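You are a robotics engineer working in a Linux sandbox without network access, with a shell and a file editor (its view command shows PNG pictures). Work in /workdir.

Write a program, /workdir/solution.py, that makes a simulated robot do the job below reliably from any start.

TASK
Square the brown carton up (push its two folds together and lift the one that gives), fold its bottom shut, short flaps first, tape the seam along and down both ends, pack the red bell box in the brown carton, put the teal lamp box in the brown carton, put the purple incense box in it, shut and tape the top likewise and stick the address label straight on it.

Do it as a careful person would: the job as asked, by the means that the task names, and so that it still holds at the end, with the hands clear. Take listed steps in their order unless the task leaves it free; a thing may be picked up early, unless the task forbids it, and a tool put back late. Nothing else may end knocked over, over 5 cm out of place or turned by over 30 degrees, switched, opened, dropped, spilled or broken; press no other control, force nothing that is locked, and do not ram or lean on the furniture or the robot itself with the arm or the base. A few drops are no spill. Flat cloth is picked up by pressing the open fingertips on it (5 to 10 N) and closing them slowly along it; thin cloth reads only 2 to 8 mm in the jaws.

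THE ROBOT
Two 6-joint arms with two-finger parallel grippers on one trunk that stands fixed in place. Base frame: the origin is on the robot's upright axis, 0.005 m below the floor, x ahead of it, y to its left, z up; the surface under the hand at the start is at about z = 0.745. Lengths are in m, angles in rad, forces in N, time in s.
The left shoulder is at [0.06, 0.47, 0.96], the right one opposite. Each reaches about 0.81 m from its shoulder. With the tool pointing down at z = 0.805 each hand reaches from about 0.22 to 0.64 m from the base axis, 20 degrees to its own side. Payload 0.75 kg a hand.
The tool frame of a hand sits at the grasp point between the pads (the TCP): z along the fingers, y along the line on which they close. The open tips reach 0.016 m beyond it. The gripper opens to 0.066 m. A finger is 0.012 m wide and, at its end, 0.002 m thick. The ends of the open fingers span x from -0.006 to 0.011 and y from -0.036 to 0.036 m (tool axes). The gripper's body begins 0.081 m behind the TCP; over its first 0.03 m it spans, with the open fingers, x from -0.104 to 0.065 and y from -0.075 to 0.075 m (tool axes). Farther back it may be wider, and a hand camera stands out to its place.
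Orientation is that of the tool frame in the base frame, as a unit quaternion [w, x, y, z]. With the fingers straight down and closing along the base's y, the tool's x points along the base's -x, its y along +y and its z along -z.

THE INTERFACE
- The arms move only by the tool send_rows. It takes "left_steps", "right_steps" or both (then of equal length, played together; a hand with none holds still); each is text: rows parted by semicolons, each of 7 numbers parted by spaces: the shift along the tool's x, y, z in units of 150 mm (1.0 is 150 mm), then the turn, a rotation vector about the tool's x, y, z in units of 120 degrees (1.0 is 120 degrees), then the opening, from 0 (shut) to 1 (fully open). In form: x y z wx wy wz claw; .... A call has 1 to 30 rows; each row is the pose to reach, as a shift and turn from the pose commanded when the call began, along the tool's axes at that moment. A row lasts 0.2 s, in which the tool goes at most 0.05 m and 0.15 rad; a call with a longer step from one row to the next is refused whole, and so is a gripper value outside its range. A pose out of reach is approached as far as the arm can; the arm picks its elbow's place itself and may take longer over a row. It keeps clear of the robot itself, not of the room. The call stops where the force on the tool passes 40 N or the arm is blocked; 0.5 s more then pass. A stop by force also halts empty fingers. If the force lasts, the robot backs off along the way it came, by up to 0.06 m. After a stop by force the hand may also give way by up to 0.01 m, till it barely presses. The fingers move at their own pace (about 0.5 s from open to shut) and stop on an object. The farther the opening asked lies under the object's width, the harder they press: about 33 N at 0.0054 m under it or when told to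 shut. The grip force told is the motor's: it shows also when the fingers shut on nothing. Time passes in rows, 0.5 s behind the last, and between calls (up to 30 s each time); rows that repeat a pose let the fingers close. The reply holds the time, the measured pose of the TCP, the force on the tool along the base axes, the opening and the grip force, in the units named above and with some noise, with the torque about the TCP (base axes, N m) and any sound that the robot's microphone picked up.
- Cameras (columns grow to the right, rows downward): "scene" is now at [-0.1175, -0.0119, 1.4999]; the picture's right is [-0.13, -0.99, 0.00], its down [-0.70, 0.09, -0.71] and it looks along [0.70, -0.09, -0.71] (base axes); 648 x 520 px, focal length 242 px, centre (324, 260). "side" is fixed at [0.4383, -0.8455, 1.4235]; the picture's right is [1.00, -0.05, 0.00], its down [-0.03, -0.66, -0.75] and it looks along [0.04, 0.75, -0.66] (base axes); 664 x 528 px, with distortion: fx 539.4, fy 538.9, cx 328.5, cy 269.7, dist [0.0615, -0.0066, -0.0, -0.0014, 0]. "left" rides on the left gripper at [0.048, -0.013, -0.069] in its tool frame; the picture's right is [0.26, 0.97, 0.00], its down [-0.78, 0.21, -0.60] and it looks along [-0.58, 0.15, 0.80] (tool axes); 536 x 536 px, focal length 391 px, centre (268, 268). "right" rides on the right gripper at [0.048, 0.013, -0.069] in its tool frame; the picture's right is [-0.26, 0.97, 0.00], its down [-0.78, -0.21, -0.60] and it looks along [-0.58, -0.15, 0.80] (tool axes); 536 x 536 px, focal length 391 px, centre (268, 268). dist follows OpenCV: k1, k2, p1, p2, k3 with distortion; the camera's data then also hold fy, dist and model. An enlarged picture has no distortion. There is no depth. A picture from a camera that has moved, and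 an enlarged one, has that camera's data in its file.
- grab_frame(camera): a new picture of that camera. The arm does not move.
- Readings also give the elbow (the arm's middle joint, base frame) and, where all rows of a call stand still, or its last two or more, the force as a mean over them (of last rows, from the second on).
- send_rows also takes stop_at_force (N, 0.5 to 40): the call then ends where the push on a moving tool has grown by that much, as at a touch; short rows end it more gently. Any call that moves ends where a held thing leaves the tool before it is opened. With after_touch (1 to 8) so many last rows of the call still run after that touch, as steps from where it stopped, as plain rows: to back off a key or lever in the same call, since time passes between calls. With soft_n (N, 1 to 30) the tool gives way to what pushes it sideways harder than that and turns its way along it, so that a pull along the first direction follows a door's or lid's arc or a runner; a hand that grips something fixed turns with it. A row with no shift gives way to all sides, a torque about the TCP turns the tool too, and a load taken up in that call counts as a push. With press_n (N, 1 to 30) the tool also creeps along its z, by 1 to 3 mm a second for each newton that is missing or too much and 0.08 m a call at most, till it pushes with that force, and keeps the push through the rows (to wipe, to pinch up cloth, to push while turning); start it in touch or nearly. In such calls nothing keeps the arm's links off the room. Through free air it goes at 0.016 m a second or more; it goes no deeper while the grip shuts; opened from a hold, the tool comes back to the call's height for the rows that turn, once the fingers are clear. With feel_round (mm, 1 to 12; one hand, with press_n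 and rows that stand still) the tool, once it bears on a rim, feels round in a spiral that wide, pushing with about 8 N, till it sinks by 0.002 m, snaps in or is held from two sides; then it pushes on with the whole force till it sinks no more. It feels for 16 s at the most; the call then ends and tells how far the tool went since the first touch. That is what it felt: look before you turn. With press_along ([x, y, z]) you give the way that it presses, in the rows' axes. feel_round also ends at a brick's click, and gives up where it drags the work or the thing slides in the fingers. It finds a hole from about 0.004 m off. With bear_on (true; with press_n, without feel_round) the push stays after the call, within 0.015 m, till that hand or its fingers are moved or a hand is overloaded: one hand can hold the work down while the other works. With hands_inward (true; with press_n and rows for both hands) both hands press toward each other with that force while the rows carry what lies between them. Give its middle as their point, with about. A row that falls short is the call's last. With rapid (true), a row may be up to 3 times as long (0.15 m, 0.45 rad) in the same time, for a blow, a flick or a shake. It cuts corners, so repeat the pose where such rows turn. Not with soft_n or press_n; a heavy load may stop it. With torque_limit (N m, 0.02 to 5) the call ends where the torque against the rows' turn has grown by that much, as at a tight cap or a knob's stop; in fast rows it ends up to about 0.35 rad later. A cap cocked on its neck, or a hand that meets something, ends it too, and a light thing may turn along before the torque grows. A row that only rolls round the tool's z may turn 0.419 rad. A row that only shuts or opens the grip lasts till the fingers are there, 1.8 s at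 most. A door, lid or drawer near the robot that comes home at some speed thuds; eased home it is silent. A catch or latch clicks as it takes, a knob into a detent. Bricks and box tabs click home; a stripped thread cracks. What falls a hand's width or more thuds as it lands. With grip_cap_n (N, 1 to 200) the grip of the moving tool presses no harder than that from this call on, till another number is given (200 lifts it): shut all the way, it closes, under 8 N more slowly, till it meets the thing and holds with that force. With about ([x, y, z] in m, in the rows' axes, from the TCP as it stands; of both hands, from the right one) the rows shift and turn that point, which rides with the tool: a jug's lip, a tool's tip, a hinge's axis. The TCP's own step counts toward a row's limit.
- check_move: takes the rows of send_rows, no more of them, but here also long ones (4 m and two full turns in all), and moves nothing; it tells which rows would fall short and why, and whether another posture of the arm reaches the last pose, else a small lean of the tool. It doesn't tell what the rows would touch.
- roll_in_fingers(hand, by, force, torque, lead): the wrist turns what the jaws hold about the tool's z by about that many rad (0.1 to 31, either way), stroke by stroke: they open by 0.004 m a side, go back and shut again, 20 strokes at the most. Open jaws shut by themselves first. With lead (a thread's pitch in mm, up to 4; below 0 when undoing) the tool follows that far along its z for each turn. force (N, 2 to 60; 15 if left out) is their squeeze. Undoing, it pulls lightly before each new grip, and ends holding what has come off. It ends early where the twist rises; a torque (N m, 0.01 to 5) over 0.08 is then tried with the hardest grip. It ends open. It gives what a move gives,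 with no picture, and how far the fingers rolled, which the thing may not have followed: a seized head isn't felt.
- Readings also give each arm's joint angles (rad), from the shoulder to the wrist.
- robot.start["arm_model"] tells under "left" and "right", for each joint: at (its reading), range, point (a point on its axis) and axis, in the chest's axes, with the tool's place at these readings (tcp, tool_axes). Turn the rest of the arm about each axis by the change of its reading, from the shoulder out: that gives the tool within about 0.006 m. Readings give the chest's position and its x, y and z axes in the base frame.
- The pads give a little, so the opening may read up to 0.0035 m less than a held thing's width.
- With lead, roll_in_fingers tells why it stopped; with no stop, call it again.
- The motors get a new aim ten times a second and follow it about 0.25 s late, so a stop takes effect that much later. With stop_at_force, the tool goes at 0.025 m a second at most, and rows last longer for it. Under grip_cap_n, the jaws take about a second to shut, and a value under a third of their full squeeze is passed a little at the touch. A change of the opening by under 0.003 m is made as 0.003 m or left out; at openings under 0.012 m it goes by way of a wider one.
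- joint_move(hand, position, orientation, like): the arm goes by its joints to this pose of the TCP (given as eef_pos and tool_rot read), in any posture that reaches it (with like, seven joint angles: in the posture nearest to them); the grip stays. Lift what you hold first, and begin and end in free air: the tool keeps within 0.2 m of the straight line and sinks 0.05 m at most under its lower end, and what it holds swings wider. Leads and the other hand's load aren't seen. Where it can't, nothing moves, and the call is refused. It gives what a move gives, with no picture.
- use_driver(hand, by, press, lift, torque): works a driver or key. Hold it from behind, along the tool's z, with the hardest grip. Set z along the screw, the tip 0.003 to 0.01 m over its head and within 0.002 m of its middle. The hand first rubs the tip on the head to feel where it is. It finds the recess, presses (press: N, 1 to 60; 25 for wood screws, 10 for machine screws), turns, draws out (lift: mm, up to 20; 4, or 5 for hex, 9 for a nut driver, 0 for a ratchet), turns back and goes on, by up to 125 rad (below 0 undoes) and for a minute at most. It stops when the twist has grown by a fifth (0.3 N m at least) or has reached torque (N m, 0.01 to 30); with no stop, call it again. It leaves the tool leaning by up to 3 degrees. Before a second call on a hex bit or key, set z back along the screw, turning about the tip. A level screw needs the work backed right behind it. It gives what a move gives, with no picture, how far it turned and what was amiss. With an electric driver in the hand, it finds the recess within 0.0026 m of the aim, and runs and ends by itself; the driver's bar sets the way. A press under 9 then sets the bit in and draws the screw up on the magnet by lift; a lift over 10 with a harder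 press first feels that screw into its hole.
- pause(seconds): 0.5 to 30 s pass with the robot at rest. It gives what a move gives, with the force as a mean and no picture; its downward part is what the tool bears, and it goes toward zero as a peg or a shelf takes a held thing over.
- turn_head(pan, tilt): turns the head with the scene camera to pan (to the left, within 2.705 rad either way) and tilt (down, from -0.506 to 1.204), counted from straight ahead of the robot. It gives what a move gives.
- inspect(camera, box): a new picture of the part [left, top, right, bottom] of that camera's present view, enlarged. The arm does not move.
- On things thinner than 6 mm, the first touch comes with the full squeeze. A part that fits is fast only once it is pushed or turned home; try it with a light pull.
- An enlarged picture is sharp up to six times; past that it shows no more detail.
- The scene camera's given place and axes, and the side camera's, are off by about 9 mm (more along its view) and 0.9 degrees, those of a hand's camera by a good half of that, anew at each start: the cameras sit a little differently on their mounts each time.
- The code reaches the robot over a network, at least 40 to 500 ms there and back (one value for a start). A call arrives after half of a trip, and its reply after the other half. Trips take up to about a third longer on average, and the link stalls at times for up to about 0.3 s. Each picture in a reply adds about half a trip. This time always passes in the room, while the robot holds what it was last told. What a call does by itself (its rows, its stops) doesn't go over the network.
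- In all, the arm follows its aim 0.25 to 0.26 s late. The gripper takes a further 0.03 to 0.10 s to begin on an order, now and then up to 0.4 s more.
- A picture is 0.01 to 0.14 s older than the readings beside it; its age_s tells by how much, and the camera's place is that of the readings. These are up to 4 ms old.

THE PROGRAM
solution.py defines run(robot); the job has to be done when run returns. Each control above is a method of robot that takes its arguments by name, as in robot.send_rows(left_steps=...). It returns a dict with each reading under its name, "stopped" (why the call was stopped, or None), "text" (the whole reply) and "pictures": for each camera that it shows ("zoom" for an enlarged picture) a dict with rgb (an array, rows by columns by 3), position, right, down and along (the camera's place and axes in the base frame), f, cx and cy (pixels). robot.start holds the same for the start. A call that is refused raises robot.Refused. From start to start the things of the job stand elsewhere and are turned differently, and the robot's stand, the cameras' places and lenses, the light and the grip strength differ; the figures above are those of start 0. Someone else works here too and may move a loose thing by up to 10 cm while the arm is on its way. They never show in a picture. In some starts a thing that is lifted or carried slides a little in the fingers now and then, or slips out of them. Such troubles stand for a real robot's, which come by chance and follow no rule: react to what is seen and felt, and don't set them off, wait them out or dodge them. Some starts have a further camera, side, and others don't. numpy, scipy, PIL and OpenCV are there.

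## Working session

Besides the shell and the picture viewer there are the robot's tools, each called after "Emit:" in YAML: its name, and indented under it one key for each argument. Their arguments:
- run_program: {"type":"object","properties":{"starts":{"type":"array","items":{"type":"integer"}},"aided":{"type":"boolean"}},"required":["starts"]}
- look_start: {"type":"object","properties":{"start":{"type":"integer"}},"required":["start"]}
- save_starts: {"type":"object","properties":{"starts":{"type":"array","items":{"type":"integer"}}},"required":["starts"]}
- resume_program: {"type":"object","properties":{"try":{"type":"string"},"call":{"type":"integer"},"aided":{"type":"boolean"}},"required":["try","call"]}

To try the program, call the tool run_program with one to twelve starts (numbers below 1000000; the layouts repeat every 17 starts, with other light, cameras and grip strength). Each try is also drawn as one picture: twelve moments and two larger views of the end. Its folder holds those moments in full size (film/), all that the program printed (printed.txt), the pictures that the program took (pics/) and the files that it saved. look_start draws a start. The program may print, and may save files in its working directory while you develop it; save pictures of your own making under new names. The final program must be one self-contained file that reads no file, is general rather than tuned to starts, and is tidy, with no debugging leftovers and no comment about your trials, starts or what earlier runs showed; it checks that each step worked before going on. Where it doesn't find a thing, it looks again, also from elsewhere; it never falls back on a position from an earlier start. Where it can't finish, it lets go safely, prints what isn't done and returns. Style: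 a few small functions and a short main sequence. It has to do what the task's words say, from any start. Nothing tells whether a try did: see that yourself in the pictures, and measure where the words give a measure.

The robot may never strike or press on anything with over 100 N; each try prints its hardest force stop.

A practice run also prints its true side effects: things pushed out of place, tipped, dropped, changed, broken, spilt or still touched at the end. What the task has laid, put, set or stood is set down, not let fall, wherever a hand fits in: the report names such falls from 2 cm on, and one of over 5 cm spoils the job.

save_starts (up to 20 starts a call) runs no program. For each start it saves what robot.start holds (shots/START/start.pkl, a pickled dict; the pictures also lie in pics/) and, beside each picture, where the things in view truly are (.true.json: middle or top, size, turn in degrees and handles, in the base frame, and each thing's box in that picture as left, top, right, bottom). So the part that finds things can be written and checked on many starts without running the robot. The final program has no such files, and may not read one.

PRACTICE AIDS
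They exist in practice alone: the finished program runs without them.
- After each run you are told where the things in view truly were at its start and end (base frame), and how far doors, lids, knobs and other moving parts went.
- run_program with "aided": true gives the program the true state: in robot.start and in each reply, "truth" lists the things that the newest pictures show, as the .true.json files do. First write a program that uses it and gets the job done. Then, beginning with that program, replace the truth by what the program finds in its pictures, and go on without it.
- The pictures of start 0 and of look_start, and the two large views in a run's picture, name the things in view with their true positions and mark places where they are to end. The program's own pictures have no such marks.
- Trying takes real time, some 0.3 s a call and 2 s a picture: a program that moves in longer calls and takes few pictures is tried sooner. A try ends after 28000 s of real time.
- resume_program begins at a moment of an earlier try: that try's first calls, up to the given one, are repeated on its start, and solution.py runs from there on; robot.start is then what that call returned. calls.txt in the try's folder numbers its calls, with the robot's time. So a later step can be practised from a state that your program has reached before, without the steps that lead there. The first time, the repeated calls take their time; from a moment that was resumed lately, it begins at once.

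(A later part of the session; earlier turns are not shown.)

```bash
cd /workdir && cat dev/sight.py
```

```text
from core import *

# ---------------------------------------------------------------- shapes of the things, as lists of blocks

# The carton: half its inner length and width, half a wall's height, a flap's length, the card.
LONG, WIDE, HALF, FLAP, CARD = 0.12, 0.085, 0.0507, 0.086, 0.0035
END, SIDE = LONG + CARD / 2, WIDE + CARD / 2
OPEN, SHUT, FOLDED = (0,) * 4, (90,) * 4, (90, None, 90, None)
# The order board's thickness, and the label's place on it.
BOARD, LABEL = 0.012, (0, -0.096, 0.087)
# In the gun's axes (from the middle of its handle: toward the roller, toward the roll, up as it lies).
ROLL, ROLLER, ROLLER_RADIUS = np.array([0.131, 0.0255, 0]), np.array([0.234, -0.033, 0]), 0.0125


class Item(NamedTuple):
    """A box to pack: its size and hue, its place along the carton and the hand's lean there."""
    name: str
    size: tuple
    hue: float
    slot: float
    lean: float


ITEMS = [Item("red bell box", (0.05, 0.05, 0.075), 358, -0.056, 24), Item("teal lamp box", (0.052, 0.052, 0.06), 180, 0.004, 24),
         Item("purple incense box", (0.13, 0.042, 0.036), 285, -0.032, -15)]


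def standing(place, length, width, height):
    return place.block((-length / 2, -width / 2, 0), (length / 2, width / 2, height))


def ring(place, radius):
    return [place.turned(Z, angle).block((-0.004, radius, 0), (0.004, radius, 0)) for angle in range(0, 360, 20)]


def carton_shape(top, angle=90, upper=OPEN, lower=OPEN):
    """top is the middle of the opening, angle that of the near left corner. Flaps count near, right, far, left."""
    blocks, slant = [], WIDE * rot(Z, angle) @ X
    for k, (middle, heading) in enumerate([(-slant, 0), (LONG * X, angle), (slant, 180), (-LONG * X, 180 + angle)]):
        wall = top.shifted(*middle[:2], -HALF, heading).shifted(0, -CARD / 2)
        half, hinge = (WIDE, HALF - 0.004) if k % 2 else (LONG, HALF)
        blocks.append(wall.block((-half, -CARD / 2, -hinge), (half, CARD / 2, hinge)))
        for end, fold in ((1, upper[k]), (-1, lower[k])):
            if fold is not None:
                flap = wall.shifted(0, 0, end * hinge).turned(X, end * (90 - fold))
                blocks.append(flap.block((0.003 - half, 0, -CARD / 2), (half - 0.003, FLAP, CARD / 2)))
    return blocks


def mouth(mat, angle):
    """The near opening of the carton that lies on its side. mat is the table under the lowest wall's middle."""
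    rise = WIDE * rot(Y, -angle) @ X
    return mat.shifted(rise[0], -HALF, CARD + rise[2]).turned(X, 90)


def lying_shape(mat, angle, lower=OPEN):
    return carton_shape(mouth(mat, angle), angle, OPEN, lower)


def flat_shape(mat):
    return lying_shape(mat, 2)


def item_shape(item, place, height):
    """An item that stands on the side which makes it most nearly this high."""
    height, *others = sorted(item.size, key=lambda side: abs(side - height))
    return [standing(place, max(others), min(others), height)]


def label_shape(label):
    return [standing(label, 0.076, 0.114, 0)]


def feeder_shape(label):
    return [*label_shape(label), standing(label.shifted(0, 0.026, -0.075), 0.118, 0.116, 0.074)]


def board_shape(board):
    return [standing(board, 0.2, 0.32, BOARD), *feeder_shape(board.shifted(*LABEL))]


def gun_shape(gun):
    face = gun.shifted(*ROLL + 0.024 * Z)
    return [gun.block((-0.058, -0.01, -0.015), (0.058, 0.01, 0.015)), *ring(face, 0.0542), *ring(face, 0.0382),
            *ring(gun.shifted(*ROLLER + 0.027 * Z), ROLLER_RADIUS)]


# ---------------------------------------------------------------- sight

class View(NamedTuple):
    """A picture with its camera: place (axes right, down, along), focal length and centre."""
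    place: Place
    f: float
    centre: np.ndarray
    rgb: np.ndarray
    heed: np.ndarray = np.float32(1)

    def pixels(self, points):
        seen = (points - self.place.p) @ self.place.R
        return self.centre + self.f * seen[..., :2] / np.maximum(seen[..., 2:], 0.01)

    def scale(self, point):
        """Pixels to a metre at a point."""
        return self.f / max((point - self.place.p) @ self.place.R[:, 2], 0.05)

    def slopes(self, blur):
        """The colours' change from pixel to pixel, across and down, as a share of the brightness there."""
        soft = cv2.GaussianBlur(self.rgb.astype(np.float32), (0, 0), blur)
        light = cv2.GaussianBlur(soft.sum(axis=2), (0, 0), 20)[..., None] + 40
        return [self.heed * slope / light for slope in np.gradient(soft, axis=(1, 0))]

    def only(self, hue):
        """This view without fine light print, in which only the edges of what has this hue count."""
        plain = cv2.morphologyEx(self.rgb, cv2.MORPH_OPEN, np.ones((7, 7)))
        hsv = cv2.cvtColor(cv2.blur(plain, (3, 3)).astype(np.float32), cv2.COLOR_RGB2HSV)
        mask = (np.abs((hsv[..., 0] - hue + 180) % 360 - 180) < (14 if hue > 340 else 40)) & (hsv[..., 1] > 0.35)
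        mask = cv2.medianBlur((mask & (hsv[..., 2] > 20)).astype(np.float32), 5)
        return self._replace(rgb=plain, heed=cv2.dilate(mask, np.ones((21, 21)))[..., None])


def outline(view, blocks, hiders):
    """Points on the blocks' edges that the camera sees, with the edges' normals in the picture and their blocks."""
    spots = []
    for k, (_, _, half) in enumerate(blocks):
        for along, corner in itertools.product(range(3), [(0, 1, 1), (0, 1, -1), (0, -1, 1), (0, -1, -1)]):
            count = int(half[along] / 0.003)
            spots += [(k, along, *np.roll(np.r_[(2 * n + 1) / count - 1, corner[1:]], along) * half) for n in range(count)]
    spots = np.unique(spots, axis=0)
    owners, along, spots = spots[:, 0].astype(int), spots[:, 1].astype(int), spots[:, 2:]
    points = on_blocks(blocks, owners, spots)
    middles, axes, halves = map(np.array, zip(*blocks, *hiders))
    inside = np.einsum("nbi,bij->nbj", points[:, None] - middles, axes)
    toward = np.einsum("ni,bij->nbj", view.place.p - points, axes) + 1e-9
    hull = np.sign(toward) * (halves - 0.0002)
    hidden = np.maximum(((-hull - inside) / toward).max(axis=2), 0) < np.minimum(((hull - inside) / toward).min(axis=2), 1)
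    joined = (np.abs(inside) < halves + 0.0002).all(axis=2)[:, :len(blocks)].sum(axis=1) > 1
    pixels = view.pixels(points)
    normals = unit(view.pixels(points + 0.001 * axes[owners, :, along]) - pixels)[:, ::-1] * [1, -1]
    shown = ~hidden.any(axis=1) & ~joined & ((pixels > 3) & (pixels < np.array(view.rgb.shape[1::-1]) - 4)).all(axis=1)
    return owners[shown], spots[shown], normals[shown]


def on_blocks(blocks, owners, spots):
    middles, axes, _ = map(np.array, zip(*blocks))
    return middles[owners] + np.einsum("nij,nj->ni", axes[owners], spots)


class Edges:
    """The picture's edges next to a shape's outline, looked for about reach metres to both sides."""

    def __init__(self, view, blocks, hiders, reach):
        owners, spots, normals = outline(view, blocks, hiders)
        if len(spots) < 20:
            raise Failed("a thing is hidden from the camera")
        points = on_blocks(blocks, owners, spots)
        steps = np.linspace(-2.5, 2.5, 101)
        self.width = max(reach * view.scale(points.mean(axis=0)), 1.0)
        lines = view.pixels(points)[:, None] + self.width * steps[:, None] * normals[:, None]
        across, down = (cv2.remap(slope, lines.astype(np.float32), None, cv2.INTER_CUBIC)
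                        for slope in view.slopes(0.8 + self.width / 10))
        strength = norm(across * normals[:, None, :1] + down * normals[:, None, 1:])
        peaks = (strength > 0.003) & (strength >= np.roll(strength, 1, 1)) & (strength >= np.roll(strength, -1, 1))
        appeal = peaks * np.sqrt(strength) * np.exp(-steps ** 2 / 2) * (np.abs(steps) < 2.4)
        found = appeal.any(axis=1)
        self.sought, self.owners, self.spots, self.normals = len(spots), owners[found], spots[found], normals[found]
        self.pixels, self.strength = (values[found, appeal[found].argmax(axis=1)] for values in (lines, strength))

    def misfit(self, view, blocks):
        """How far each edge lies from the outline, in widths of the search."""
        off = view.pixels(on_blocks(blocks, self.owners, self.spots)) - self.pixels
        return (off * self.normals).sum(axis=1) / self.width


def search(view, shape, guess, reach, yaw, forms):
    """The place and form, on a grid round a guess, at which a shape's outline meets most edges."""
    scale = view.scale(guess.p)
    across, down = view.slopes(max(1.0, 0.0012 * scale))
    spread = np.ones((1 + 2 * round(0.0015 * scale),) * 2)
    planes = np.array([np.pad(cv2.dilate(np.tanh(norm(across * np.cos(a) + down * np.sin(a)) * scale / 30), spread), 1)
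                       for a in np.arange(8) * np.pi / 8])
    steps = np.arange(-reach, reach + 0.002, 0.004)
    shifts = np.array([(u, v, 0) for u in steps for v in steps])
    best = (-1, guess, forms[0])
    for form in forms:
        blocks = shape(guess, *form)
        owners, spots, normals = outline(view, blocks, [])
        some = slice(None, None, 1 + len(spots) // 250)
        points = (on_blocks(blocks, owners[some], spots[some]) - guess.p) @ guess.R
        angles = np.arctan2(normals[some, 1], normals[some, 0])
        for turned in np.linspace(-yaw, yaw, 3 + 2 * int(2.5 * yaw * norm(points).max())) if len(points) else []:
            pixels = view.pixels(guess.p + (points @ rot(Z, turned).T + shifts[:, None]) @ guess.R.T)
            columns, rows = np.clip(pixels + 1.5, 0, np.array(planes.shape[:0:-1]) - 1).astype(int).T
            scores = planes[np.round((angles - np.radians(turned)) * 8 / np.pi).astype(int)[:, None] % 8, rows, columns].mean(axis=0)
            scores *= 1 if form is forms[0] else 0.93
            if scores.max() > best[0]:
                best = scores.max(), guess.shifted(*shifts[scores.argmax()], turned), form
    return best[1:]


def refine(view, shape, place, form, hiders, free):
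    """Fit a shape's place, in the free ones of its six ways, and its form to the picture's edges."""
    def changed(x):
        return place.nudged(x[:len(free)] @ np.eye(6)[list(free)]), *(form + 100 * x[len(free):])

    x = np.zeros(len(free) + len(form))
    for reach in (0.006, 0.006, 0.003, 0.0015, 0.001) if len(free) > 3 else (0.003, 0.0015, 0.001):
        edges = Edges(view, shape(*changed(x)), hiders, reach)
        x = least_squares(lambda x: np.r_[edges.misfit(view, shape(*changed(x))), x], x, loss="cauchy", f_scale=0.5).x
    share = (np.abs(edges.misfit(view, shape(*changed(x)))) < 1) @ np.minimum(edges.strength / 0.012, 1) / edges.sought
    return changed(x), share, edges


class Worker(Body):
    """The body with its cameras, and what it knows of how they sit on their mounts."""

    def __init__(self, robot):
        super().__init__(robot)
        self.mounts = {camera: np.zeros(6) for camera in ("scene", "left", "right")}
        self.recover([])
        self.call("turn_head", pan=-0.2, tilt=0.9)
        self.wide = self.take("grab_frame", camera="scene")
        self.lenses = {arm.name: self.take("grab_frame", camera=arm.name).place.within(arm.told) for arm in self.arms}

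    def take(self, control, **arguments):
        """A picture with its camera's place as told."""
        picture, = self.call(control, **arguments)["pictures"].values()
        axes = Rotation.from_matrix(np.column_stack([picture["right"], picture["down"], picture["along"]])).as_matrix()
        return View(Place(np.array(picture["position"]), axes), picture["f"],
                    np.array([picture["cx"], picture["cy"]]) - 0.5, picture["rgb"])

    def lens(self, arm, q):
        """Where a hand's camera truly is at these readings of the joints."""
        return Place(*arm.chain(q + arm.offsets)[:2]) @ self.lenses[arm.name].nudged(self.mounts[arm.name])

    def corrected(self, view):
        return view._replace(place=self.wide.place.nudged(self.mounts["scene"]) @ view.place.within(self.wide.place))

    def zoom(self, blocks, margin):
        """An enlarged picture of some blocks from the head."""
        corners = [middle + axes @ ((half + margin) * signs) for middle, axes, half in blocks
                   for signs in itertools.product((-1, 1), repeat=3)]
        pixels, size = self.wide.pixels(np.array(corners)), np.array(self.wide.rgb.shape[1::-1])
        half = size / 2 * np.clip((np.ptp(pixels, axis=0) / size).max(), 0.15, 1)
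        middle = np.clip((pixels.min(axis=0) + pixels.max(axis=0)) / 2, half, size - half)
        return self.corrected(self.take("inspect", camera="scene", box=np.r_[middle - half, middle + half].astype(int).tolist()))

    def peek(self, arm, blocks, _):
        """A picture from a hand's camera, which goes over the blocks for it if that hand is free."""
        before, free = arm.target, arm.grip > 0 and not arm.push.any()
        for q in self.viewpoints(arm, blocks[0][0], int(free)):
            self.swing(arm, q)
        view = self.take("grab_frame", camera=arm.name)._replace(place=self.lens(arm, arm.q))
        if free:
            self.swing(arm, before)
        return view

    def viewpoints(self, arm, target, count):
        """Joint angles, far apart from each other, at which a hand's camera looks at a point."""
        chance, hand, found = np.random.default_rng(1), BASE.within(self.lenses[arm.name]), []
        for _ in range(500):
            sight = rot(Z, chance.uniform(0, 360)) @ rot(X, chance.uniform(0, 45)) @ -Z
            p, R = Place(target - chance.uniform(0.33, 0.44) * sight, frame(sight, X)).turned(Z, chance.uniform(0, 360)) @ hand
            q = arm.posture([Way(p, R, 1)])[None]
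            if arm.room(p[None], R[None], q) > 0.02 and self.gaps(arm, q) > 0.06 and abs(q[0, 4]) > 0.3:
                found.append(q[0])
        chosen, weights = [arm.target], np.array([3, 3, 3, 1, 2, 0.7])
        for _ in range(min(count, len(found))):
            chosen.append(max(found, key=lambda q: norm(weights * (chosen - q)).min()))
        return sorted(chosen[1:], key=lambda q: q[5])

    def fit(self, view, shape, guess, reach, yaw, forms=((),), free=range(6)):
        """A shape's place and form near a guess, the share of its outline that the picture bears out, and the edges."""
        balls = [ball for arm in self.arms for centres, radii in [arm.balls(arm.q[None] + arm.offsets, loaded=False)]
                 for ball in zip(centres[0], radii)]
        hiders = [block for name, block in self.blocks.items() if name in ("platform", "feeder", *ITEMS)]
        hiders += [(centre, np.eye(3), np.full(3, 0.8 * radius)) for centre, radius in balls
                   if (centre - view.place.p) @ view.place.R[:, 2] > 1.5 * radius]
        return refine(view, shape, *search(view, shape, guess, reach, yaw, forms), hiders, free)

    def sees(self, shape, guess, reach, yaw):
        """Whether a shape is plainly to be seen at a place."""
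        return not self.robot or self.fit(self.zoom(shape(guess), reach), shape, guess, reach, yaw, free=(0, 1, 5))[1] > 0.7

    def find(self, name, shape, guess, reach, yaw, forms=((),), hue=None, free=(0, 1, 5)):
        """A thing's place and form. Where it is not near the guess, look farther round, then from the hands."""
        if not self.robot:
            return guess, *forms[0]
        blocks, fits = [block for form in forms for block in shape(guess, *form)], {0: None}
        for more, look in enumerate([self.zoom, self.zoom, partial(self.peek, self.right), partial(self.peek, self.left)]):
            reach, yaw = (max(reach, 0.12), max(yaw, 30)) if more else (reach, yaw)
            with suppress(Failed):
                view = look(blocks, 0.7 * reach)
                found, share, _ = self.fit(view.only(hue) if hue else view, shape, guess, reach, yaw, forms, free)
                fits[share] = found
            if max(fits) > (0.45 if more else 0.62):
                return fits[max(fits)]
        raise Failed(f"the {name} is not to be seen")


# ---------------------------------------------------------------- calibration

def sightings(body, arm, mat):
    """The flat carton's edges as a hand's camera sees them from several sides."""
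    for q in body.viewpoints(arm, mat.at(WIDE, 0), 9):
        body.swing(arm, q)
        view = body.take("grab_frame", camera=arm.name)
        with suppress(Failed):
            fits = [body.fit(view, flat_shape, mat.shifted(0, 0, height), 0.06, 9) for height in np.linspace(-0.03, 0.03, 7)]
            _, share, edges = max(fits, key=lambda fit: fit[1])
            if share > 0.45:
                yield arm, arm.q, view, edges
    body.park(arm)


def calibrate(body, mat):
    """Find the arms' offsets, the cameras' mounts and the carton's place that make all its pictures agree."""
    overview = body.zoom(flat_shape(mat), 0.02)
    seen = [*sightings(body, body.right, mat), *sightings(body, body.left, mat)]
    body.check(len(seen) >= 14, "the hands' cameras do not see the carton")
    spreads = np.array([[0.01, 0.01, 0.01, 0.05, 0.05, 0.05]] * 2 + [[0.005, 0.005, 0.001] * 2]
                       + [[0.005] * 3 + [0.006] * 3] * 2 + [[0.008] * 3 + [0.012] * 3, [1, 1, 1, 0, 0, 1]])

    def adopt(x):
        body.left.offsets, body.right.offsets, stands, *mounts, change = x.reshape(-1, 6) * spreads
        body.left.stand, body.right.stand = stands.reshape(2, 3)
        body.mounts = dict(zip(("left", "right", "scene"), mounts))
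        views = [view._replace(place=body.lens(arm, q)) for arm, q, view, _ in seen]
        return views + [body.corrected(overview)], flat_shape(mat.nudged(change))

    def misfits(x):
        views, blocks = adopt(x)
        return np.concatenate([found.misfit(view, blocks) for found, view in zip(edges, views)])

    x, edges = np.zeros(spreads.size), [found for *_, found in seen + [body.fit(overview, flat_shape, mat, 0.008, 1)]]
    for slack, reach in [(20, None), (3, None), (0.5, 0.002), (0.5, 0.001), (0.5, None)]:
        x = least_squares(lambda x: np.r_[slack * np.arctan(misfits(x) / slack), 2 * x], x, ftol=1e-4).x
        views, blocks = adopt(x)
        edges = [Edges(view, blocks, [], reach) for view in views] if reach else edges
    body.check(np.median(np.abs(misfits(x))) < 0.6 and np.abs(x).max() < 5, "the cameras disagree about the carton")
    for arm in body.arms:
        arm.halt()
        body.settle(arm)
    return mat.nudged(x[-6:] * spreads[-1])
```

```bash
cd /workdir && sed -n 1,340p dev/stages.py
```

```text
from sight import *

# ---------------------------------------------------------------- the table

def find_item(body, item, guess, reach=0.11, yaw=45):
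    """An item's place and height."""
    heights = [(height,) for height in dict.fromkeys(item.size[::-1]) if height < 0.1]
    return body.find(item.name, partial(item_shape, item), guess, reach, yaw, heights, item.hue)


def find_gun(body, guess):
    return body.find("tape gun", gun_shape, guess, 0.11, 30)


def find_lying(body, guess, angles):
    body.mat, angle = body.find("lying carton", partial(lying_shape, lower=body.lower), guess, 0.1, 12, [(angle,) for angle in angles])
    body.angle = max(angle, 2)
    body.work = lying_shape(body.mat, body.angle, body.lower)
    return body.mat, body.angle


def find_standing(body, guess, upper, angles=(90,)):
    body.top, body.angle = body.find("standing carton", partial(carton_shape, upper=upper, lower=body.lower), guess, 0.03, 9,
                                     [(angle,) for angle in angles])
    body.work = carton_shape(body.top, body.angle, upper, body.lower)
    return body.top


def approach(find, found, hover):
    """Bring the hands over a thing, and again if it has been moved meanwhile. Gives the thing and what hover chose."""
    for _ in range(4):
        chosen = hover(*found)
        before, found = found[0], find(found[0])
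        if norm(found[0].p - before.p) < 0.008 and norm(found[0].u - before.u) < 0.07:
            return found, chosen
    raise Failed("a thing does not stay where it is")


def survey(body):
    """Find the things on the table, and calibrate the arms and cameras on the flat carton."""
    body.blocks["table"] = BASE.block((0.2, -1, 0), (1.2, 1, 0.86))
    for arm in body.arms:
        body.park(arm)
    lamp, _ = find_item(body, ITEMS[1], Place(np.array([0.5, 0.05, 0.745 + BOARD]), rot(Z, -90)), 0.25)
    board, = body.find("order board", board_shape, lamp.shifted(-0.05, -0.044, -BOARD), 0.05, 12, free=(0, 1, 2, 5))
    mat, = body.find("flat carton", flat_shape, board.shifted(0.275, -0.035), 0.11, 30)
    body.blocks["beyond"] = board.block((0.1, 0.36, 0), (0.7, 0.6, 0.35))
    body.mat, body.angle, body.lower = calibrate(body, mat), 2, OPEN
    find_order(body, Place(np.r_[board.p[:2], body.mat.p[2]], board.R))
    body.gun, = find_gun(body, body.board.shifted(body.mat.within(board).p[0] + 0.43, -0.11, BOARD + 0.028, 90))
    body.blocks.update(table=body.board.block((-0.5, -0.2, -0.5), (1, 0.6, -0.011)), **gun_blocks(body.gun))
    body.work = flat_shape(body.mat)


def find_order(body, guess):
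    """Find the order board with the label feeder and the items on it."""
    body.forget("feeder", *ITEMS)
    body.board, = body.find("order board", board_shape, guess, 0.05, 6)
    body.blocks.update(board=board_shape(body.board)[0], feeder=body.board.block((-0.06, -0.155, 0), (0.06, -0.011, 0.087)))
    for item in ITEMS:
        body.blocks[item], = item_shape(item, *find_item(body, item, body.board.shifted(0, 0.08, BOARD)))


def gun_blocks(gun):
    return {"gun": gun.block((-0.06, -0.045, -0.04), (0.247, 0.025, 0.029)), "roll": gun.block((0.078, 0, -0.04), (0.184, 0.08, 0.029))}


def has_room(body, top, angle=90):
    """Whether the carton would stand on the table between the two boards."""
    corners = np.array([top.at(u + v * np.cos(np.radians(angle)), v) for u in (-END, END) for v in (-SIDE, SIDE)])
    u, v, _ = ((corners - body.board.p) @ body.board.R).T
    return 0.108 < u.min() and u.max() < body.gun.within(body.board).p[0] - 0.112 and v.min() > -0.22 and corners[:, 0].min() > 0.2


def spots(body, height):
    """Places for the standing carton's opening, slantwise before the robot, where both hands reach round it best."""
    for u, v, heading in sorted(itertools.product((0.27, 0.295, 0.32), (-0.09, -0.065, -0.04, -0.01), (-68, -64, -72, -60, -76)),
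                                key=lambda spot: spot[0] + abs(spot[1] + 0.06) + abs(spot[2] + 67) / 200):
        spot = Place(body.board.at(u, v, height), rot(Z, heading))
        if has_room(body, spot):
            yield spot


# ---------------------------------------------------------------- squaring and turning the carton

def slide_flat(body, goal):
    """The right hand presses its open fingertips on the flat carton and slides it to a goal."""
    for _ in range(3):
        if norm(goal.p - body.mat.p) > 0.005 or norm(goal.u - body.mat.u) > 0.03:
            drag = unit(goal.at(0.17, 0) - body.mat.at(0.17, 0))
            ways = [tips(mat.at(0.17, 0, height), aimed(-mat.u, 85), 1, SLOW, 6 * push) for mat, height, push in
                    [(body.mat, 0.05, 0 * Z), (body.mat, 0.008, -2 * Z), (goal, 0.008, drag - 2 * Z), (goal, 0.05, 0 * Z)]]
            body.enter(body.right, ways)
            body.go(body.right, *ways)
            find_lying(body, goal, [2, body.angle])
    body.check(norm(goal.at(0.29, 0) - body.mat.at(0.29, 0)) < 0.02, "the flat carton does not slide")


def at_folds(mat, stance, angle, force=0.0, gap=0.0):
    """The left hand stands on the table, a corner of its rear fingertip level with the low fold's crease. The right leads the other."""
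    (_, travel, least_lean, last_tilt), fresh = stance, np.interp(angle, (12, 36), (1, 0))
    lean, tilt = max(least_lean, np.interp(angle, (5, 25, 45), (16, 38, 54))), last_tilt + fresh * (15 - last_tilt)
    back = max(0.001, 0.041 + (CARD - 0.0515 * np.cos(np.radians(angle))) / np.sin(np.radians(angle)))
    crease = mat.at(np.interp(angle, (8, 45), (0, travel)) + max(0, back - 0.04) - LONG, -0.02, CARD)
    corner = crease + 2 * LONG * mat.u + rot(mat.v, -angle) @ (2 * WIDE * mat.u - CARD * Z)
    below = rot(mat.v, -max(angle, 100)) @ mat.u * np.interp(angle, (20, 80, 110), (0.004, 0.007, 0.02))
    stop = rot(mat.v, -lean) @ rot(mat.u, tilt) @ frame(-Z, -mat.u) @ rot(Z, 12 * fresh)
    brace = np.interp(force, (5, 30), (0, 30)) * mat.u - min(0.3 * force, 3) * Z
    return (tips(crease - (back + 0.45 * gap) * mat.u - 0.0015 * Z, stop, 1, 0.004, brace, finger=1),
            tips(corner - below + (0.0045 + gap) * mat.u, aimed(-mat.u, 90), 0.7, 0.004, -force * mat.u))


def push_open(body, stance, force):
    """Push the folds together and lead the one that gives up and over, since the card springs half way back."""
    def hover(mat, angle):
        for arm, *ways in list(zip(body.arms, *[at_folds(mat, stance, later, 0, 0.01) for later in np.linspace(angle, 55, 5)]))[::-1]:
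            body.enter(arm, [ways[0].moved(0.04 * Z), *ways])

    def lead(*angles):
        """How much farther apart than they should the fingers are afterwards."""
        forces = np.interp(angles, (0, 2, 4, 8, 20, 36, 60), (5, 0.8 * force, force, force, 0.85 * force, 10, 3))
        body.together(at_folds(mat, stance, max(later, angle), push) for later, push in zip(angles, forces))
        passed.extend(angles)
        return (body.right.lag - body.left.lag) @ mat.u

    slide_flat(body, stance[0])
    (mat, angle), _ = approach(lambda guess: find_lying(body, guess, [body.angle]), (body.mat, body.angle), hover)
    body.together([at_folds(mat, stance, angle, 0, 0.01)])
    mat, passed = mat.shifted(body.left.lag @ mat.u - 0.0045, 0), []
    for angles in [(0, 2, 4, 8), (14,), (20,), (28,), (36,)]:
        apart = lead(*angles)
        if apart > 0.013:
            body.together([at_folds(mat, stance, max(angle, 2), 2) for angle in passed[::-1]] + [at_folds(mat, stance, 5, 0, 0.01)])
        if abs(apart) > 0.013:
            break
    else:
        lead(*range(45, 130, 7))
        body.wait(12)
        body.go(body.right, *[body.right.goal.moved(u * mat.u + 0.04 * Z, SLOW) for u in (0.08, 0.16)])


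def flat_places(body):
    """Places near by where the flat carton can rise: off the tape roll and out from under the robot's platform."""
    for mat in (body.mat, Place(body.mat.p, body.board.R)):
        free = min(mat.shifted(LONG + 2 * WIDE, v).within(body.gun).p[1] - gap for v, gap in [(-0.137, 0.1), (0, 0.122), (0.137, 0.1)])
        for shift in dict.fromkeys(np.minimum([0, 0.01, 0.02, 0.03, 0.045, 0.07, 0.1, -0.02, -0.04, -0.06], free)):
            yield mat.shifted(shift, max(0, *[0.19 - mat.at(shift + u, -0.137)[0] for u in (-0.1, 0.33)]))


def square(body):
    for force in (15, 19, 15, 19, 23, 23):
        with suppress(Failed):
            body.best(partial(push_open, force=force), itertools.product(flat_places(body), (0.1, 0.08, 0.06), (16, 23), (0, 15, -15)))
        body.together([[arm.goal.moved(0.08 * Z - 0.004 * arm.side * body.mat.u, STEADY) for arm in body.arms]])
        body.park(body.left)
        body.park(body.right)
        find_lying(body, body.mat.shifted(0.07, 0), (80, 2, 15, 25, 40, 55, 65, 72, 88))
        if body.angle > 55:
            return
    raise Failed("the carton does not open")


def stand_up(body, plan):
    """Pinch the lying carton's upper wall over its flap, and stand the carton on its far end."""
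    (goal, offset, sidle), arm, lying = plan, body.right, mouth(body.mat, body.angle)

    def on_wall(top, grip, sidle=min(sidle, 0), pitch=0):
        return tips(top.at(offset, WIDE * np.sin(np.radians(body.angle)) + CARD / 2, -0.009),
                    rot(top.u, -pitch) @ rot(top.v, -sidle) @ frame(-top.R[:, 2], -top.v), grip, SLOW)

    ahead, near, stood = on_wall(lying, 1, sidle, 8), on_wall(lying, 1, min(sidle, 14), 8), on_wall(goal, 0)
    lifted, over = on_wall(lying, 0).moved(0.04 * Z, SLOW), stood.moved(0.03 * Z, STEADY)
    middle = Way(*[part[0] for part in between(lifted, over, 2)[:2]], 0).moved(0.07 * Z, STEADY)
    ways = [ahead.moved(-0.12 * ahead.R[:, 2]), near.moved(-0.03 * near.R[:, 2], STEADY), on_wall(lying, 1), lifted,
            middle, over, stood, Way(stood.p - 0.115 * stood.R[:, 2] - 0.015 * goal.v, rot(goal.u, 15) @ stood.R, 1, STEADY)]
    body.enter(arm, ways)
    body.go(arm, *ways)
    body.work = carton_shape(goal, body.angle, OPEN, body.lower)
    body.park(arm)
    find_standing(body, goal, OPEN, body.angle + np.array([0, -6, 6, 12]))


def stand_at(body, goal):
    find_lying(body, body.mat, body.angle + np.array([0, -6, 6]))
    body.best(stand_up, itertools.product([goal], (0, 0.05, -0.05), (14, 28, -15, 38, -30)))


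def shear(body, spot, peak=150):
    """Pull the long flaps past each other and back, so that the standing carton rests square at a spot."""
    def on_flaps(top, angle, grip, height=0.0):
        far = WIDE * rot(Z, angle) @ X + [-0.07, CARD / 2, 0]
        return [tips(top.at(*arm.side * far[:2], FLAP - 0.016 + height), aimed(arm.side * top.u, 46 - 4 * arm.side), grip, SLOW) for arm in body.arms]

    def skewed(angles):
        return [on_flaps(spot.shifted(-WIDE * np.cos(np.radians(angle)), 0), angle, 0) for angle in angles]

    there = [on_flaps(body.top, body.angle, 0.5, 0.045), on_flaps(body.top, body.angle, 0.5), *skewed(np.linspace(90, peak, 7))]
    for arm, ways in zip(body.arms, zip(*there)):
        body.enter(arm, list(ways))
    body.together(there)
    body.wait(10)
    body.together([*skewed(np.linspace(peak, 90, 7)), on_flaps(spot, 90, 0.4, 0.05)])
    find_standing(body, spot, OPEN, (90, 84, 96))


def set_square(body):
    """Stand the opened carton bottom up where both hands can work on it, with square corners."""
    def stand_by(body, spot):
        goals = [spot.shifted(shift, 0) for shift in (-0.02, -0.01, 0, 0.01, 0.02, 0.03)]
        stand_at(body, next((goal for goal in goals if has_room(body, goal, body.angle)), goals[-1]))

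    def work_at(double, spot):
        stand_by(double, spot)
        shear(double, spot)
        seal(double)

    spot = body.choose(work_at, spots(body, 2 * HALF + FLAP))
    body.insist(body.right, stand_by, spot)
    for attempt in range(3):
        shear(body, spot, np.clip(135 + 1.5 * (90 - body.angle) + 10 * attempt, 0, 155) if body.angle < 88 else 88)
        if abs(body.angle - 89.5) < 2.5:
            return
    raise Failed("the carton does not stay square")


def tip_over(body, mat):
    """Clamp the carton between its ends and lay it on its far side, so that its open end faces the robot."""
    top = body.top

    def clamp(pivot, angle, gap, force):
        return (tips(pivot.at(-END - 0.002 - gap, 0), aimed(pivot.u, 10), 0, SLOW, force * pivot.u),
                tips(pivot.at(END + 0.002 + gap, 0), rot(pivot.u, -angle) @ aimed(-pivot.u, 10), 1, SLOW, -force * pivot.u))

    first, last = top.shifted(0, -0.05, -HALF), mat.shifted(0, 0, SIDE + 0.051)
    change = last.within(first)
    ways = [clamp(first.shifted(0, 0, 0.08), 0, 0.03, 0), clamp(first, 0, 0.015, 0), clamp(first, 0, 0, 0), clamp(first, 0, 0, 12)]
    for share in np.linspace(0, 1, 7):
        pivot = first.nudged(share * np.r_[change.p, rotvec(change.R)]).shifted(0, 0, 0.015 + 0.057 * np.sin(np.pi * share))
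        ways.append(clamp(pivot, 90 * share, 0, 12))
    ways += [clamp(last, 90, 0, 12), clamp(last, 90, 0.02, 0), clamp(last.shifted(0, 0, 0.1), 90, 0.03, 0)]
    for arm, own in zip(body.arms, zip(*ways)):
        body.enter(arm, list(own))
    body.together(ways)
    body.mat, body.angle, body.lower, body.work = mat, 90, SHUT, lying_shape(mat, 90, SHUT)
    body.park(body.left)


def turn_upright(body):
    """Turn the carton over and stand it to the right of the spot where it will be shut."""
    def work_at(double, spot):
        double.top, double.lower, double.spot = spot.shifted(ASIDE, 0), SHUT, spot
        double.park(double.right)
        for step in (pack, seal, stick_label):
            step(double)

    def turn_by(body, mat):
        tip_over(body, mat)
        body.insist(body.right, stand_at, body.spot.shifted(ASIDE, 0))

    find_order(body, body.board)
    body.spot = body.choose(work_at, (spot for spot in spots(body, 2 * HALF + CARD / 2) if has_room(body, spot.shifted(ASIDE, 0))))
    body.best(turn_by, [body.board.shifted(u, v, 0, yaw) for v, u, yaw in itertools.product((0, -0.04, 0.04), (0.32, 0.28), (10, 0, 20))])


# ---------------------------------------------------------------- flaps

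def fold_short(body, top):
    """Push both short flaps down against each other. The left hand stays on its flap."""
    ways = {}
    for arm in body.arms:
        inward = arm.side * top.u
        ways[arm] = [tips(top.at(-arm.side * END, 0, -0.004) + rot(arm.side * top.v, angle) @ (radius * Z - gap * inward),
                          aimed(inward, pitch), 1, SLOW)
                     for angle, radius, gap, pitch in [(0, 0.075, 0.03, 40), (0, 0.068, 0.004, 40), (20, 0.068, 0.004, 45),
                                                       (45, 0.066, 0.004, 50), (70, 0.062, 0.004, 55), (98, 0.052, 0.004, 60)]]
        body.enter(arm, ways[arm])
    body.move(ways)
    body.wait(5)
    aside = tips(top.at(-0.077, -0.04, -0.008), aimed(top.u, 47), 0, SLOW, -4 * Z)
    body.go(body.left, body.left.goal.moved(0.045 * Z - 0.02 * top.u, SLOW), aside.moved(0.045 * Z - 0.018 * top.u, STEADY), aside)
    body.go(body.right, body.right.goal.moved(0.05 * Z + 0.02 * top.u, STEADY))


def overbend(body, top):
    """Squeeze the right short flap against its wall, so that it springs back no farther than level."""
    arm, astride = body.right, tips(top.at(0.1125, 0.035, -0.039), rot(top.u, 20) @ frame(-Z, -top.u), 0.8, SLOW)
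    body.go(arm, astride.moved(0.1 * Z), astride)
    body.open(arm, 0.36)
    body.wait(10)
    body.go(arm, astride.moved(0.09 * Z, SLOW), astride.moved(0.13 * Z + 0.08 * top.u))


def fold_long(body, top, arm, pitch, angle):
    """Pinch the near (left hand) or far (right hand) long flap by its end and fold it."""
    def on_flap(angle, grip, out=0.099):
        fold = rot(-arm.side * top.u, angle)
        return tips(top.at(-arm.side * out, -arm.side * SIDE) + fold @ (0.06 * Z), fold @ aimed(arm.side * top.u, pitch), grip, SLOW)

    ways = [on_flap(0, 0.5, 0.15), on_flap(0, 0.5), *[on_flap(part, 0) for part in np.linspace(0, angle, 5)]]
    body.enter(arm, ways)
    body.go(arm, *ways)
    body.check(arm.width > 0.0012, "a long flap is not in the hand")
    return on_flap


def hold_shut(body, top):
    """The open left hand comes down with one finger on each long flap."""
    ways = [tips(top.at(-0.065, 0, height), aimed(top.u, 24), 1, SLOW, -force * Z) for height, force in [(0.08, 0), (0.02, 0), (0.006, 10)]]
    if body.left.push.any():
        body.go(body.left, ways[-1])
    else:
        body.enter(body.left, ways)
        body.go(body.left, *ways)
    body.check(norm(body.left.lag) < 0.015, "the flaps do not lie flat")


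def fold_flaps(body):
    """Fold the short flaps. Then crease the long ones in turn, each hand steadying the carton for the other, and hold them shut."""
    left, right = body.arms
    fold_short(body, body.top)
    overbend(body, body.top)
    top = find_standing(body, body.top, (0, None, 0, None))
    on_far = body.best(lambda body, pitch: fold_long(body, top, body.right, pitch, 80), (34, 28, 40, 45))
    body.work = carton_shape(top, 90, (0, 90, 80, 90), body.lower)
    body.go(left, left.goal.moved(0.04 * Z - 0.06 * top.u, STEADY))
    on_near = fold_long(body, top, left, 20, 36)
    body.together([(on_near(36, 0), on_far(54, 0)), (on_near(73, 0), on_far(54, 0))])
    body.wait(15)
    body.together([(on_near(50, 0), on_far(56, 0)), (on_near(50, 0.4, 0.15), on_far(56, 0.4, 0.16))])
    body.work = carton_shape(top, 90, (50, 90, 50, 90), body.lower)
    hold_shut(body, top)
    find_standing(body, top, FOLDED)


# ---------------------------------------------------------------- tape

WALL, TWISTS = END + ROLLER_RADIUS, (0, 6, -6, 12, -12)
GUN_BALLS = np.array([[-0.045, 0, 0, 0.02], [0.02, 0, 0, 0.02], [0.17, -0.015, 0, 0.034], [0.21, -0.02, 0, 0.034]]
                     + [[*ROLL + 0.022 * rot(Z, angle) @ X, 0.032] for angle in range(0, 360, 60)])
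```

```bash
cd /workdir && sed -n 341,660p dev/stages.py; cat /tmp/w/sv.py /tmp/w/sv.sh; cat runs/095_start36/log.txt
```

```text
def carry(arm, gun):
    """Note how the gun sits in the tool's axes."""
    arm.gun, arm.weight = gun, 4.0
    arm.load = np.column_stack([gun.p + GUN_BALLS[:, :3] @ gun.R.T, GUN_BALLS[:, 3]])


def held_gun(droop):
    R = rot(Y, -droop) @ np.diag([1.0, -1, -1])
    return Place(np.array([0.003, 0, 0.013]) - R @ [0.038, 0, -0.013], R)


def slid(arm):
    """How far the gun has slid forward in the jaws."""
    return 0.038 - (np.array([0.003, 0, 0.013]) - arm.gun.p) @ arm.gun.u


def on_handle(gun, twist, grip):
    return tips(gun.at(0.038, 0, -0.018), rot(Z, twist) @ aimed(-gun.u, 90), grip, SLOW)


def lift_gun(body):
    def lift(body, gun, twist):
        arm, grasp = body.right, on_handle(gun, twist, 0.8)
        body.enter(arm, [grasp.moved(0.06 * Z), grasp])
        body.forget("gun", "roll")
        body.go(arm, grasp, grasp._replace(grip=0))
        carry(arm, held_gun(0))
        body.go(arm, arm.goal.moved(0.06 * Z, SLOW), arm.goal.moved(0.2 * Z, STEADY))
        carry(arm, held_gun(25))

    def hover(gun):
        body.blocks.update(gun_blocks(gun))
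        twist = body.choose(lambda double, twist: lift(double, gun, twist), TWISTS)
        body.enter(body.right, [on_handle(gun, twist, 0.8).moved(height * Z) for height in (0.06, 0)])
        return twist

    (gun,), twist = approach(partial(find_gun, body), [body.gun], hover)
    if norm(gun.p - body.gun.p) > 0.03:
        body.gun = gun
    lift(body, gun, twist)


def show_gun(body, pitch=-22):
    body.enter(body.right, [tips(np.r_[body.top.at(0.25, 0)[:2], 1.15], aimed(body.top.v, pitch), 0)])


def take_gun(body):
    """Take the gun by its handle and let it swing in a light grip till it hangs nose down."""
    arm = body.right
    body.insist(arm, lift_gun)
    show_gun(body, -33)
    for squeeze in (26, 20, 15, 12, 9.5, 200):
        body.send({arm: [arm.aim] * 4}, grip_cap_n=squeeze)
    carry(arm, held_gun(-19))


def find_held_gun(body):
    arm = body.right
    show_gun(body)
    body.check(arm.width > 0.012, "the tape gun is not in the hand")
    side, = body.find("tape gun in the hand", lambda side: gun_shape(side.turned(X, -90)), (arm.pose @ arm.gun).turned(X, 90), 0.02, 20)
    carry(arm, side.turned(X, -90).within(arm.pose))
    arm.held = arm.width / JAWS


def rolling(body, u, height, swing, pace=0.0025, push=(0, 0), tilt=0):
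    """The roller in the seam's plane, with the gun's nose swung toward the carton's right end."""
    top, gun = body.top, body.right.gun
    R = rot(top.u, -tilt) @ rot(top.v, -swing) @ frame(-top.v, top.u) @ gun.R.T
    return Way(top.at(u, 0, height + CARD / 2) - R @ gun.at(*ROLLER), R, 0, pace, push[0] * top.u + push[1] * Z)


def roll(body, *rows):
    """Lead the roller, and count how often tape is heard to come off the roll."""
    before = body.heard.count("rip")
    body.go(body.right, *[rolling(body, *row) for row in rows])
    return body.heard.count("rip") - before if body.robot else np.inf


def tape_right_half(body):
    """Press the roller on the right end till the tape takes, which may shift the carton, and roll up and on to the middle."""
    swing = -66 if body.lower == SHUT else -72
    roll(body, (0.22, 0.04, -20, FAST), (WALL + 0.02, -0.04, swing, STEADY), (WALL + 0.002, -0.04, swing, SLOW))
    for force in (7, 10, 14):
        roll(body, (WALL, -0.04, swing, SLOW, (-force, 0)))
        if body.heard:
            break
    roll(body, (WALL, -0.002, -73, 0.0025, (-force - 1, 0)))
    body.top = body.top.shifted(min(0, (body.right.pose @ body.right.gun).shifted(*ROLLER).within(body.top).p[0] - WALL), 0)
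    rips = len(body.heard) + roll(body, (WALL, 0.012, -73, 0.0025, (-4, 0)), (WALL + 0.005, 0.036, -60, SLOW), (0.11, 0.026, -8, STEADY))
    return rips >= 2 and roll(body, *[(u, ROLLER_RADIUS, -8, 0.0025, (0, -9)) for u in (0.11, 0)]) >= 4


def on_left_end(arm, bite, depth, tilt):
    """The roller's row on the left end. It makes up for the gun's twist, which shows in how far it pries the jaws apart."""
    twist = np.clip((arm.width - arm.held * JAWS) / 0.0145, 0, 0.25)
    return bite - WALL, 0.17 * twist - depth, 67 + np.degrees(twist) + 150 * bite, 0.002, (0, 0), tilt


def tape_left_end(body, stance):
    """The left hand presses on the far flap while the roller bites into the left end till the tape takes, and goes down."""
    (tilt, u, yaw, pitch), top = stance, body.top
    press = tips(top.at(u, 0.066, 0.004), aimed(rot(Z, -yaw) @ top.u, pitch) @ rot(Z, -30), 0, SLOW, -17 * Z)
    above = press.moved(0.03 * Z + 0.01 * (top.v - top.u))
    body.enter(body.left, [above, press])
    body.go(body.left, press)
    bite = 0.003
    for depth in (0.006, 0.038):
        whole, bite = "snap" not in body.heard, bite + 0.002
        while bite < 0.05 and not roll(body, on_left_end(body.right, bite, depth, tilt)):
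            bite += 0.003
    roll(body, on_left_end(body.right, -0.004, depth, tilt))
    body.go(body.left, above)
    body.park(body.left)
    return whole and bite < 0.05


def tape_left_half(body):
    body.go(body.left, body.left.goal.moved(0.04 * Z - 0.03 * body.top.u))
    body.park(body.left)
    rips = roll(body, (-0.106, ROLLER_RADIUS, -8, 0.0025, (0, -9)), (-END, 0.024, 0, SLOW), (-WALL, 0.026, 35, STEADY),
                (-WALL - 0.008, 0.008, 56, STEADY))
    ended = body.best(tape_left_end, itertools.product((0, 6, 12), (-0.07, -0.085), (35, 43, 27), (38, 30)))
    roll(body, (-WALL - 0.035, 0.035, 30, SLOW), (-WALL - 0.035, 0.09, 0, STEADY))
    return rips >= 4 and ended


def lay_tape(body):
    """Lay one unbroken strip up the right end, along the seam and down the left end, while the left hand holds the flaps."""
    for _ in range(5):
        find_held_gun(body)
        if abs(slid(body.right)) > 0.012:
            for step in (return_gun, take_gun, find_held_gun):
                step(body)
        hold_shut(body, find_standing(body, body.top, FOLDED))
        body.heard = []
        if tape_right_half(body) and tape_left_half(body):
            return
        body.go(body.right, body.right.goal.moved(0.06 * Z, STEADY))
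    raise Failed("the tape does not take")


def lower_gun(body, twist):
    arm, grasp = body.right, on_handle(body.gun.shifted(0.005 - slid(body.right), 0), twist, 0)
    carry(arm, held_gun(25))
    body.enter(arm, [grasp.moved(0.2 * Z), grasp])
    arm.load = np.zeros((0, 4))
    body.go(arm, grasp.moved(0.08 * Z, STEADY), grasp.moved(0.003 * Z, SLOW))
    arm.weight = 0.0
    body.go(arm, grasp._replace(grip=0.8).moved(0.1 * Z, STEADY))


def return_gun(body):
    body.best(lower_gun, TWISTS)
    body.blocks.update(gun_blocks(*find_gun(body, body.gun)))
    find_standing(body, body.top, FOLDED)


def seal(body):
    for step in (fold_flaps, take_gun, lay_tape, return_gun):
        step(body)


# ---------------------------------------------------------------- packing

ASIDE = 0.13


def pick(body, arm, item, guess, grasps, further):
    """Take an item by the best of some grasps (quarter turn, twist, pitch) and go on through further waypoints."""
    def plan(found, grasp):
        (place, height), (quarter, twist, pitch) = found, grasp
        length, width, _ = 2 * item_shape(item, *found)[0][2]
        bite = Place(np.array([(0.025 - length / 2) * bool(twist), 0, 0.85 * height - 0.011]), np.eye(3))
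        held = place.turned(Z, quarter * (length == width)) @ bite
        way = tips(held.p, rot(Z, twist) @ aimed(arm.side * held.u, pitch), 1, SLOW)
        return [way.moved(0.05 * Z), way, *further(way._replace(grip=0), bite, pitch, height)]

    def follow(body, ways):
        body.enter(getattr(body, arm.name), ways)
        body.go(getattr(body, arm.name), *ways)

    def hover(*found):
        grasp = body.choose(lambda double, grasp: follow(double, plan(found, grasp)), grasps)
        body.enter(arm, plan(found, grasp))
        return grasp

    find = partial(find_item, body, item)
    ways = plan(*approach(find, find(guess), hover))
    body.go(arm, *ways[:2])
    body.open(arm, 0, 12)
    body.check(arm.width > 0.025, f"the {item.name} is not in the hand")
    body.go(arm, *ways[2:])


def pass_on(body, item, guess):
    """The left hand brings an item from the board to where the right hand reaches it."""
    def further(grasp, bite, pitch, _):
        down = tips((relay @ bite).p, aimed(relay.u, pitch), 0, SLOW)
        return [grasp.moved(0.09 * Z, STEADY), down.moved(0.1 * Z, STEADY), down, down._replace(grip=1).moved(0.06 * Z, STEADY)]

    relay = relay_place(body)
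    pick(body, body.left, item, guess, list(itertools.product((0, 90), (0, 15, 28, 38), (60, 50, 42, 35))), further)
    body.park(body.left)


def put_in(body, item):
    """The right hand sets an item down in the carton, leaning so that the item comes to stand near a long wall."""
    top = body.top

    def further(grasp, bite, pitch, height):
        R = rot(top.u, item.lean) @ aimed(-top.u, pitch)
        down = tips(top.at(item.slot, 0.104 * R[:, 2] @ top.v + 0.004 * np.sign(item.lean), bite.p[2] + 0.017 - 2 * HALF), R, 0, SLOW)
        free = down._replace(grip=min(1, (2 * item_shape(item, top, height)[0][2][1] + 0.009) / JAWS))
        return [grasp.moved(0.21 * Z, STEADY), down.moved(0.2 * Z, STEADY), down.moved(0.04 * Z, STEADY), down,
                free.moved(0.05 * Z, SLOW), free.moved(0.17 * Z, STEADY)]

    pick(body, body.right, item, relay_place(body), [(0, 0, 66), (0, 0, 70), (0, 0, 62)], further)
    body.park(body.right)


def relay_place(body):
    return body.top.shifted(-0.235, 0, body.board.p[2] - body.top.p[2])


def push_home(body):
    """Push the carton by its right end to the spot where both hands can work on it."""
    ways = [tips(top.at(END + gap, 0, -0.014), aimed(-top.u, 38), 1, SLOW)
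            for top, gap in [(body.top, 0.02), (body.top, 0.005), (body.spot, 0.001), (body.spot, 0.04)]]
    body.enter(body.right, ways)
    body.go(body.right, *ways)
    find_standing(body, body.spot, OPEN)


def pack(body):
    for item in ITEMS:
        middle, axes, half = body.blocks.pop(item)
        body.insist(body.left, pass_on, item, Place(middle - half[2] * Z, axes))
        body.insist(body.right, put_in, item)
        find_standing(body, body.top, OPEN)
    push_home(body)


# ---------------------------------------------------------------- label

def on_label(point, direction, pitch, grip=0):
    return tips(point, aimed(direction, pitch) @ rot(Z, 90), grip, SLOW)


def peel_label(body, flap):
    """The left hand peels the label off the feeder by its free end and lays its other end on a flap."""
    label, = body.find("address label", feeder_shape, body.board.shifted(*LABEL), 0.05, 15)
    grasp, held = (on_label(label.at(0, -0.044), label.v, 50, grip) for grip in (0.4, 0))
    ways = [grasp.moved(0.04 * (Z - label.v)), grasp.moved(-0.025 * label.v, SLOW), grasp]
    ways += [held.moved(up * Z + ahead * label.v, 0.004) for up, ahead in [(0.02, 0), (0.05, 0.01), (0.08, 0.025), (0.15, 0.05)]]
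    ways += [on_label(flap.at(u, 0, height), flap.u, 40) for u, height in [(-0.015, 0.13), (-0.015, 0.08), (-0.037, 0.045), (-0.05, 0.022)]]
    body.enter(body.left, ways)
    body.go(body.left, *ways)


def dab_label(body, flap):
    """The right hand dabs the label down from its far end on, and the left lets go half way."""
    left, right = body.arms
    dabs = [tips(flap.at(u, 0), aimed(-flap.u, 60), 0.5, SLOW, -8 * Z) for u in np.linspace(0.048, -0.048, 7)]
    ways = [way for dab in dabs for way in (dab.moved(0.015 * Z, STEADY), dab, dab.moved(0.015 * Z, STEADY))]
    body.enter(right, [ways[0].moved(0.04 * Z), *ways])
    body.go(right, *ways[:8])
    body.open(left, 0.15)
    body.go(left, left.goal.moved(-0.03 * flap.u, 0.004), left.goal.moved(0.06 * (Z - flap.u)))
    body.park(left)
    body.go(right, *ways[8:], ways[-1].moved(0.05 * Z))
    body.park(right)


def stick_label(body):
    """Stick the label along the near flap, beside the seam."""
    flap = body.top.shifted(0, -SIDE / 2, 0.002)
    for _ in range(3):
        body.insist(body.left, peel_label, flap)
        dab_label(body, flap)
        if body.sees(label_shape, flap.turned(Z, 90), 0.03, 5):
            return
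        body.check(body.sees(label_shape, body.board.shifted(*LABEL), 0.03, 15), "the label does not lie straight on its flap")
    raise Failed("the label stays on its feeder")


# ---------------------------------------------------------------- the job

JOB = [("find the things", survey), ("open the carton", square), ("square it up", set_square), ("shut and tape its bottom", seal),
       ("turn it over", turn_upright), ("pack the three boxes", pack), ("shut and tape its top", seal), ("stick the label on", stick_label)]


def let_go(body):
    """Put back what the hands hold and draw them clear."""
    with suppress(Failed, body.robot.Refused):
        if body.right.weight:
            body.best(lower_gun, TWISTS)
    for arm in body.arms:
        with suppress(Failed, body.robot.Refused):
            body.withdraw(arm)


def run(robot):
    body = Worker(robot)
    for done, (_, step) in enumerate(JOB):
        try:
            step(body)
        except (Failed, robot.Refused) as trouble:
            let_go(body)
            print(f"Stopped: {trouble}. Not done: {', '.join(name for name, _ in JOB[done:])}.")
            return
    print("The carton is packed, taped and labelled.")
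import sys,os; sys.path.insert(0,'/workdir/dev')
run=sys.argv[1]; d=f'/tmp/w/sv/{run}'; os.system(f'rm -rf {d}; mkdir -p {d}'); os.chdir(d)
from rec import *
t=time.time(); b=drive(Tape(run),0); log('   mount',(b.mounts['scene']*1000).round(),f'{time.time()-t:.0f}s')
#!/bin/bash
cd /workdir; export OMP_NUM_THREADS=1; echo "$@" | tr ' ' '\n' | xargs -P2 -n1 python3 /tmp/w/sv.py
for r in "$@"; do echo -n "## ${r:4} "; grep -v "^==" /tmp/w/sv/$r/log.txt | sed 's/  */ /g; s/moved\[[^]]*\] -\?[0-9]*//; s/^\[[0-9]*\] //; s/ box//; s/ 0.0[0-9]* err/ /; s/order //; s/ bell//; s/ lamp//; s/ incense//; s/ carton//; s/tape //; s/err//' | grep -v gauge | sed 's/  */ /g' | cut -c1-60 | tr '\n' '|'; echo; done
resume 094_start36/state_13_499_t1444.4.pkl 1444.4
== 13 stick_label call 499 t=1444
[500] address label [1.0] moved[0 0] 0 err[1 0] 0 
== end call 525 t=1528
```

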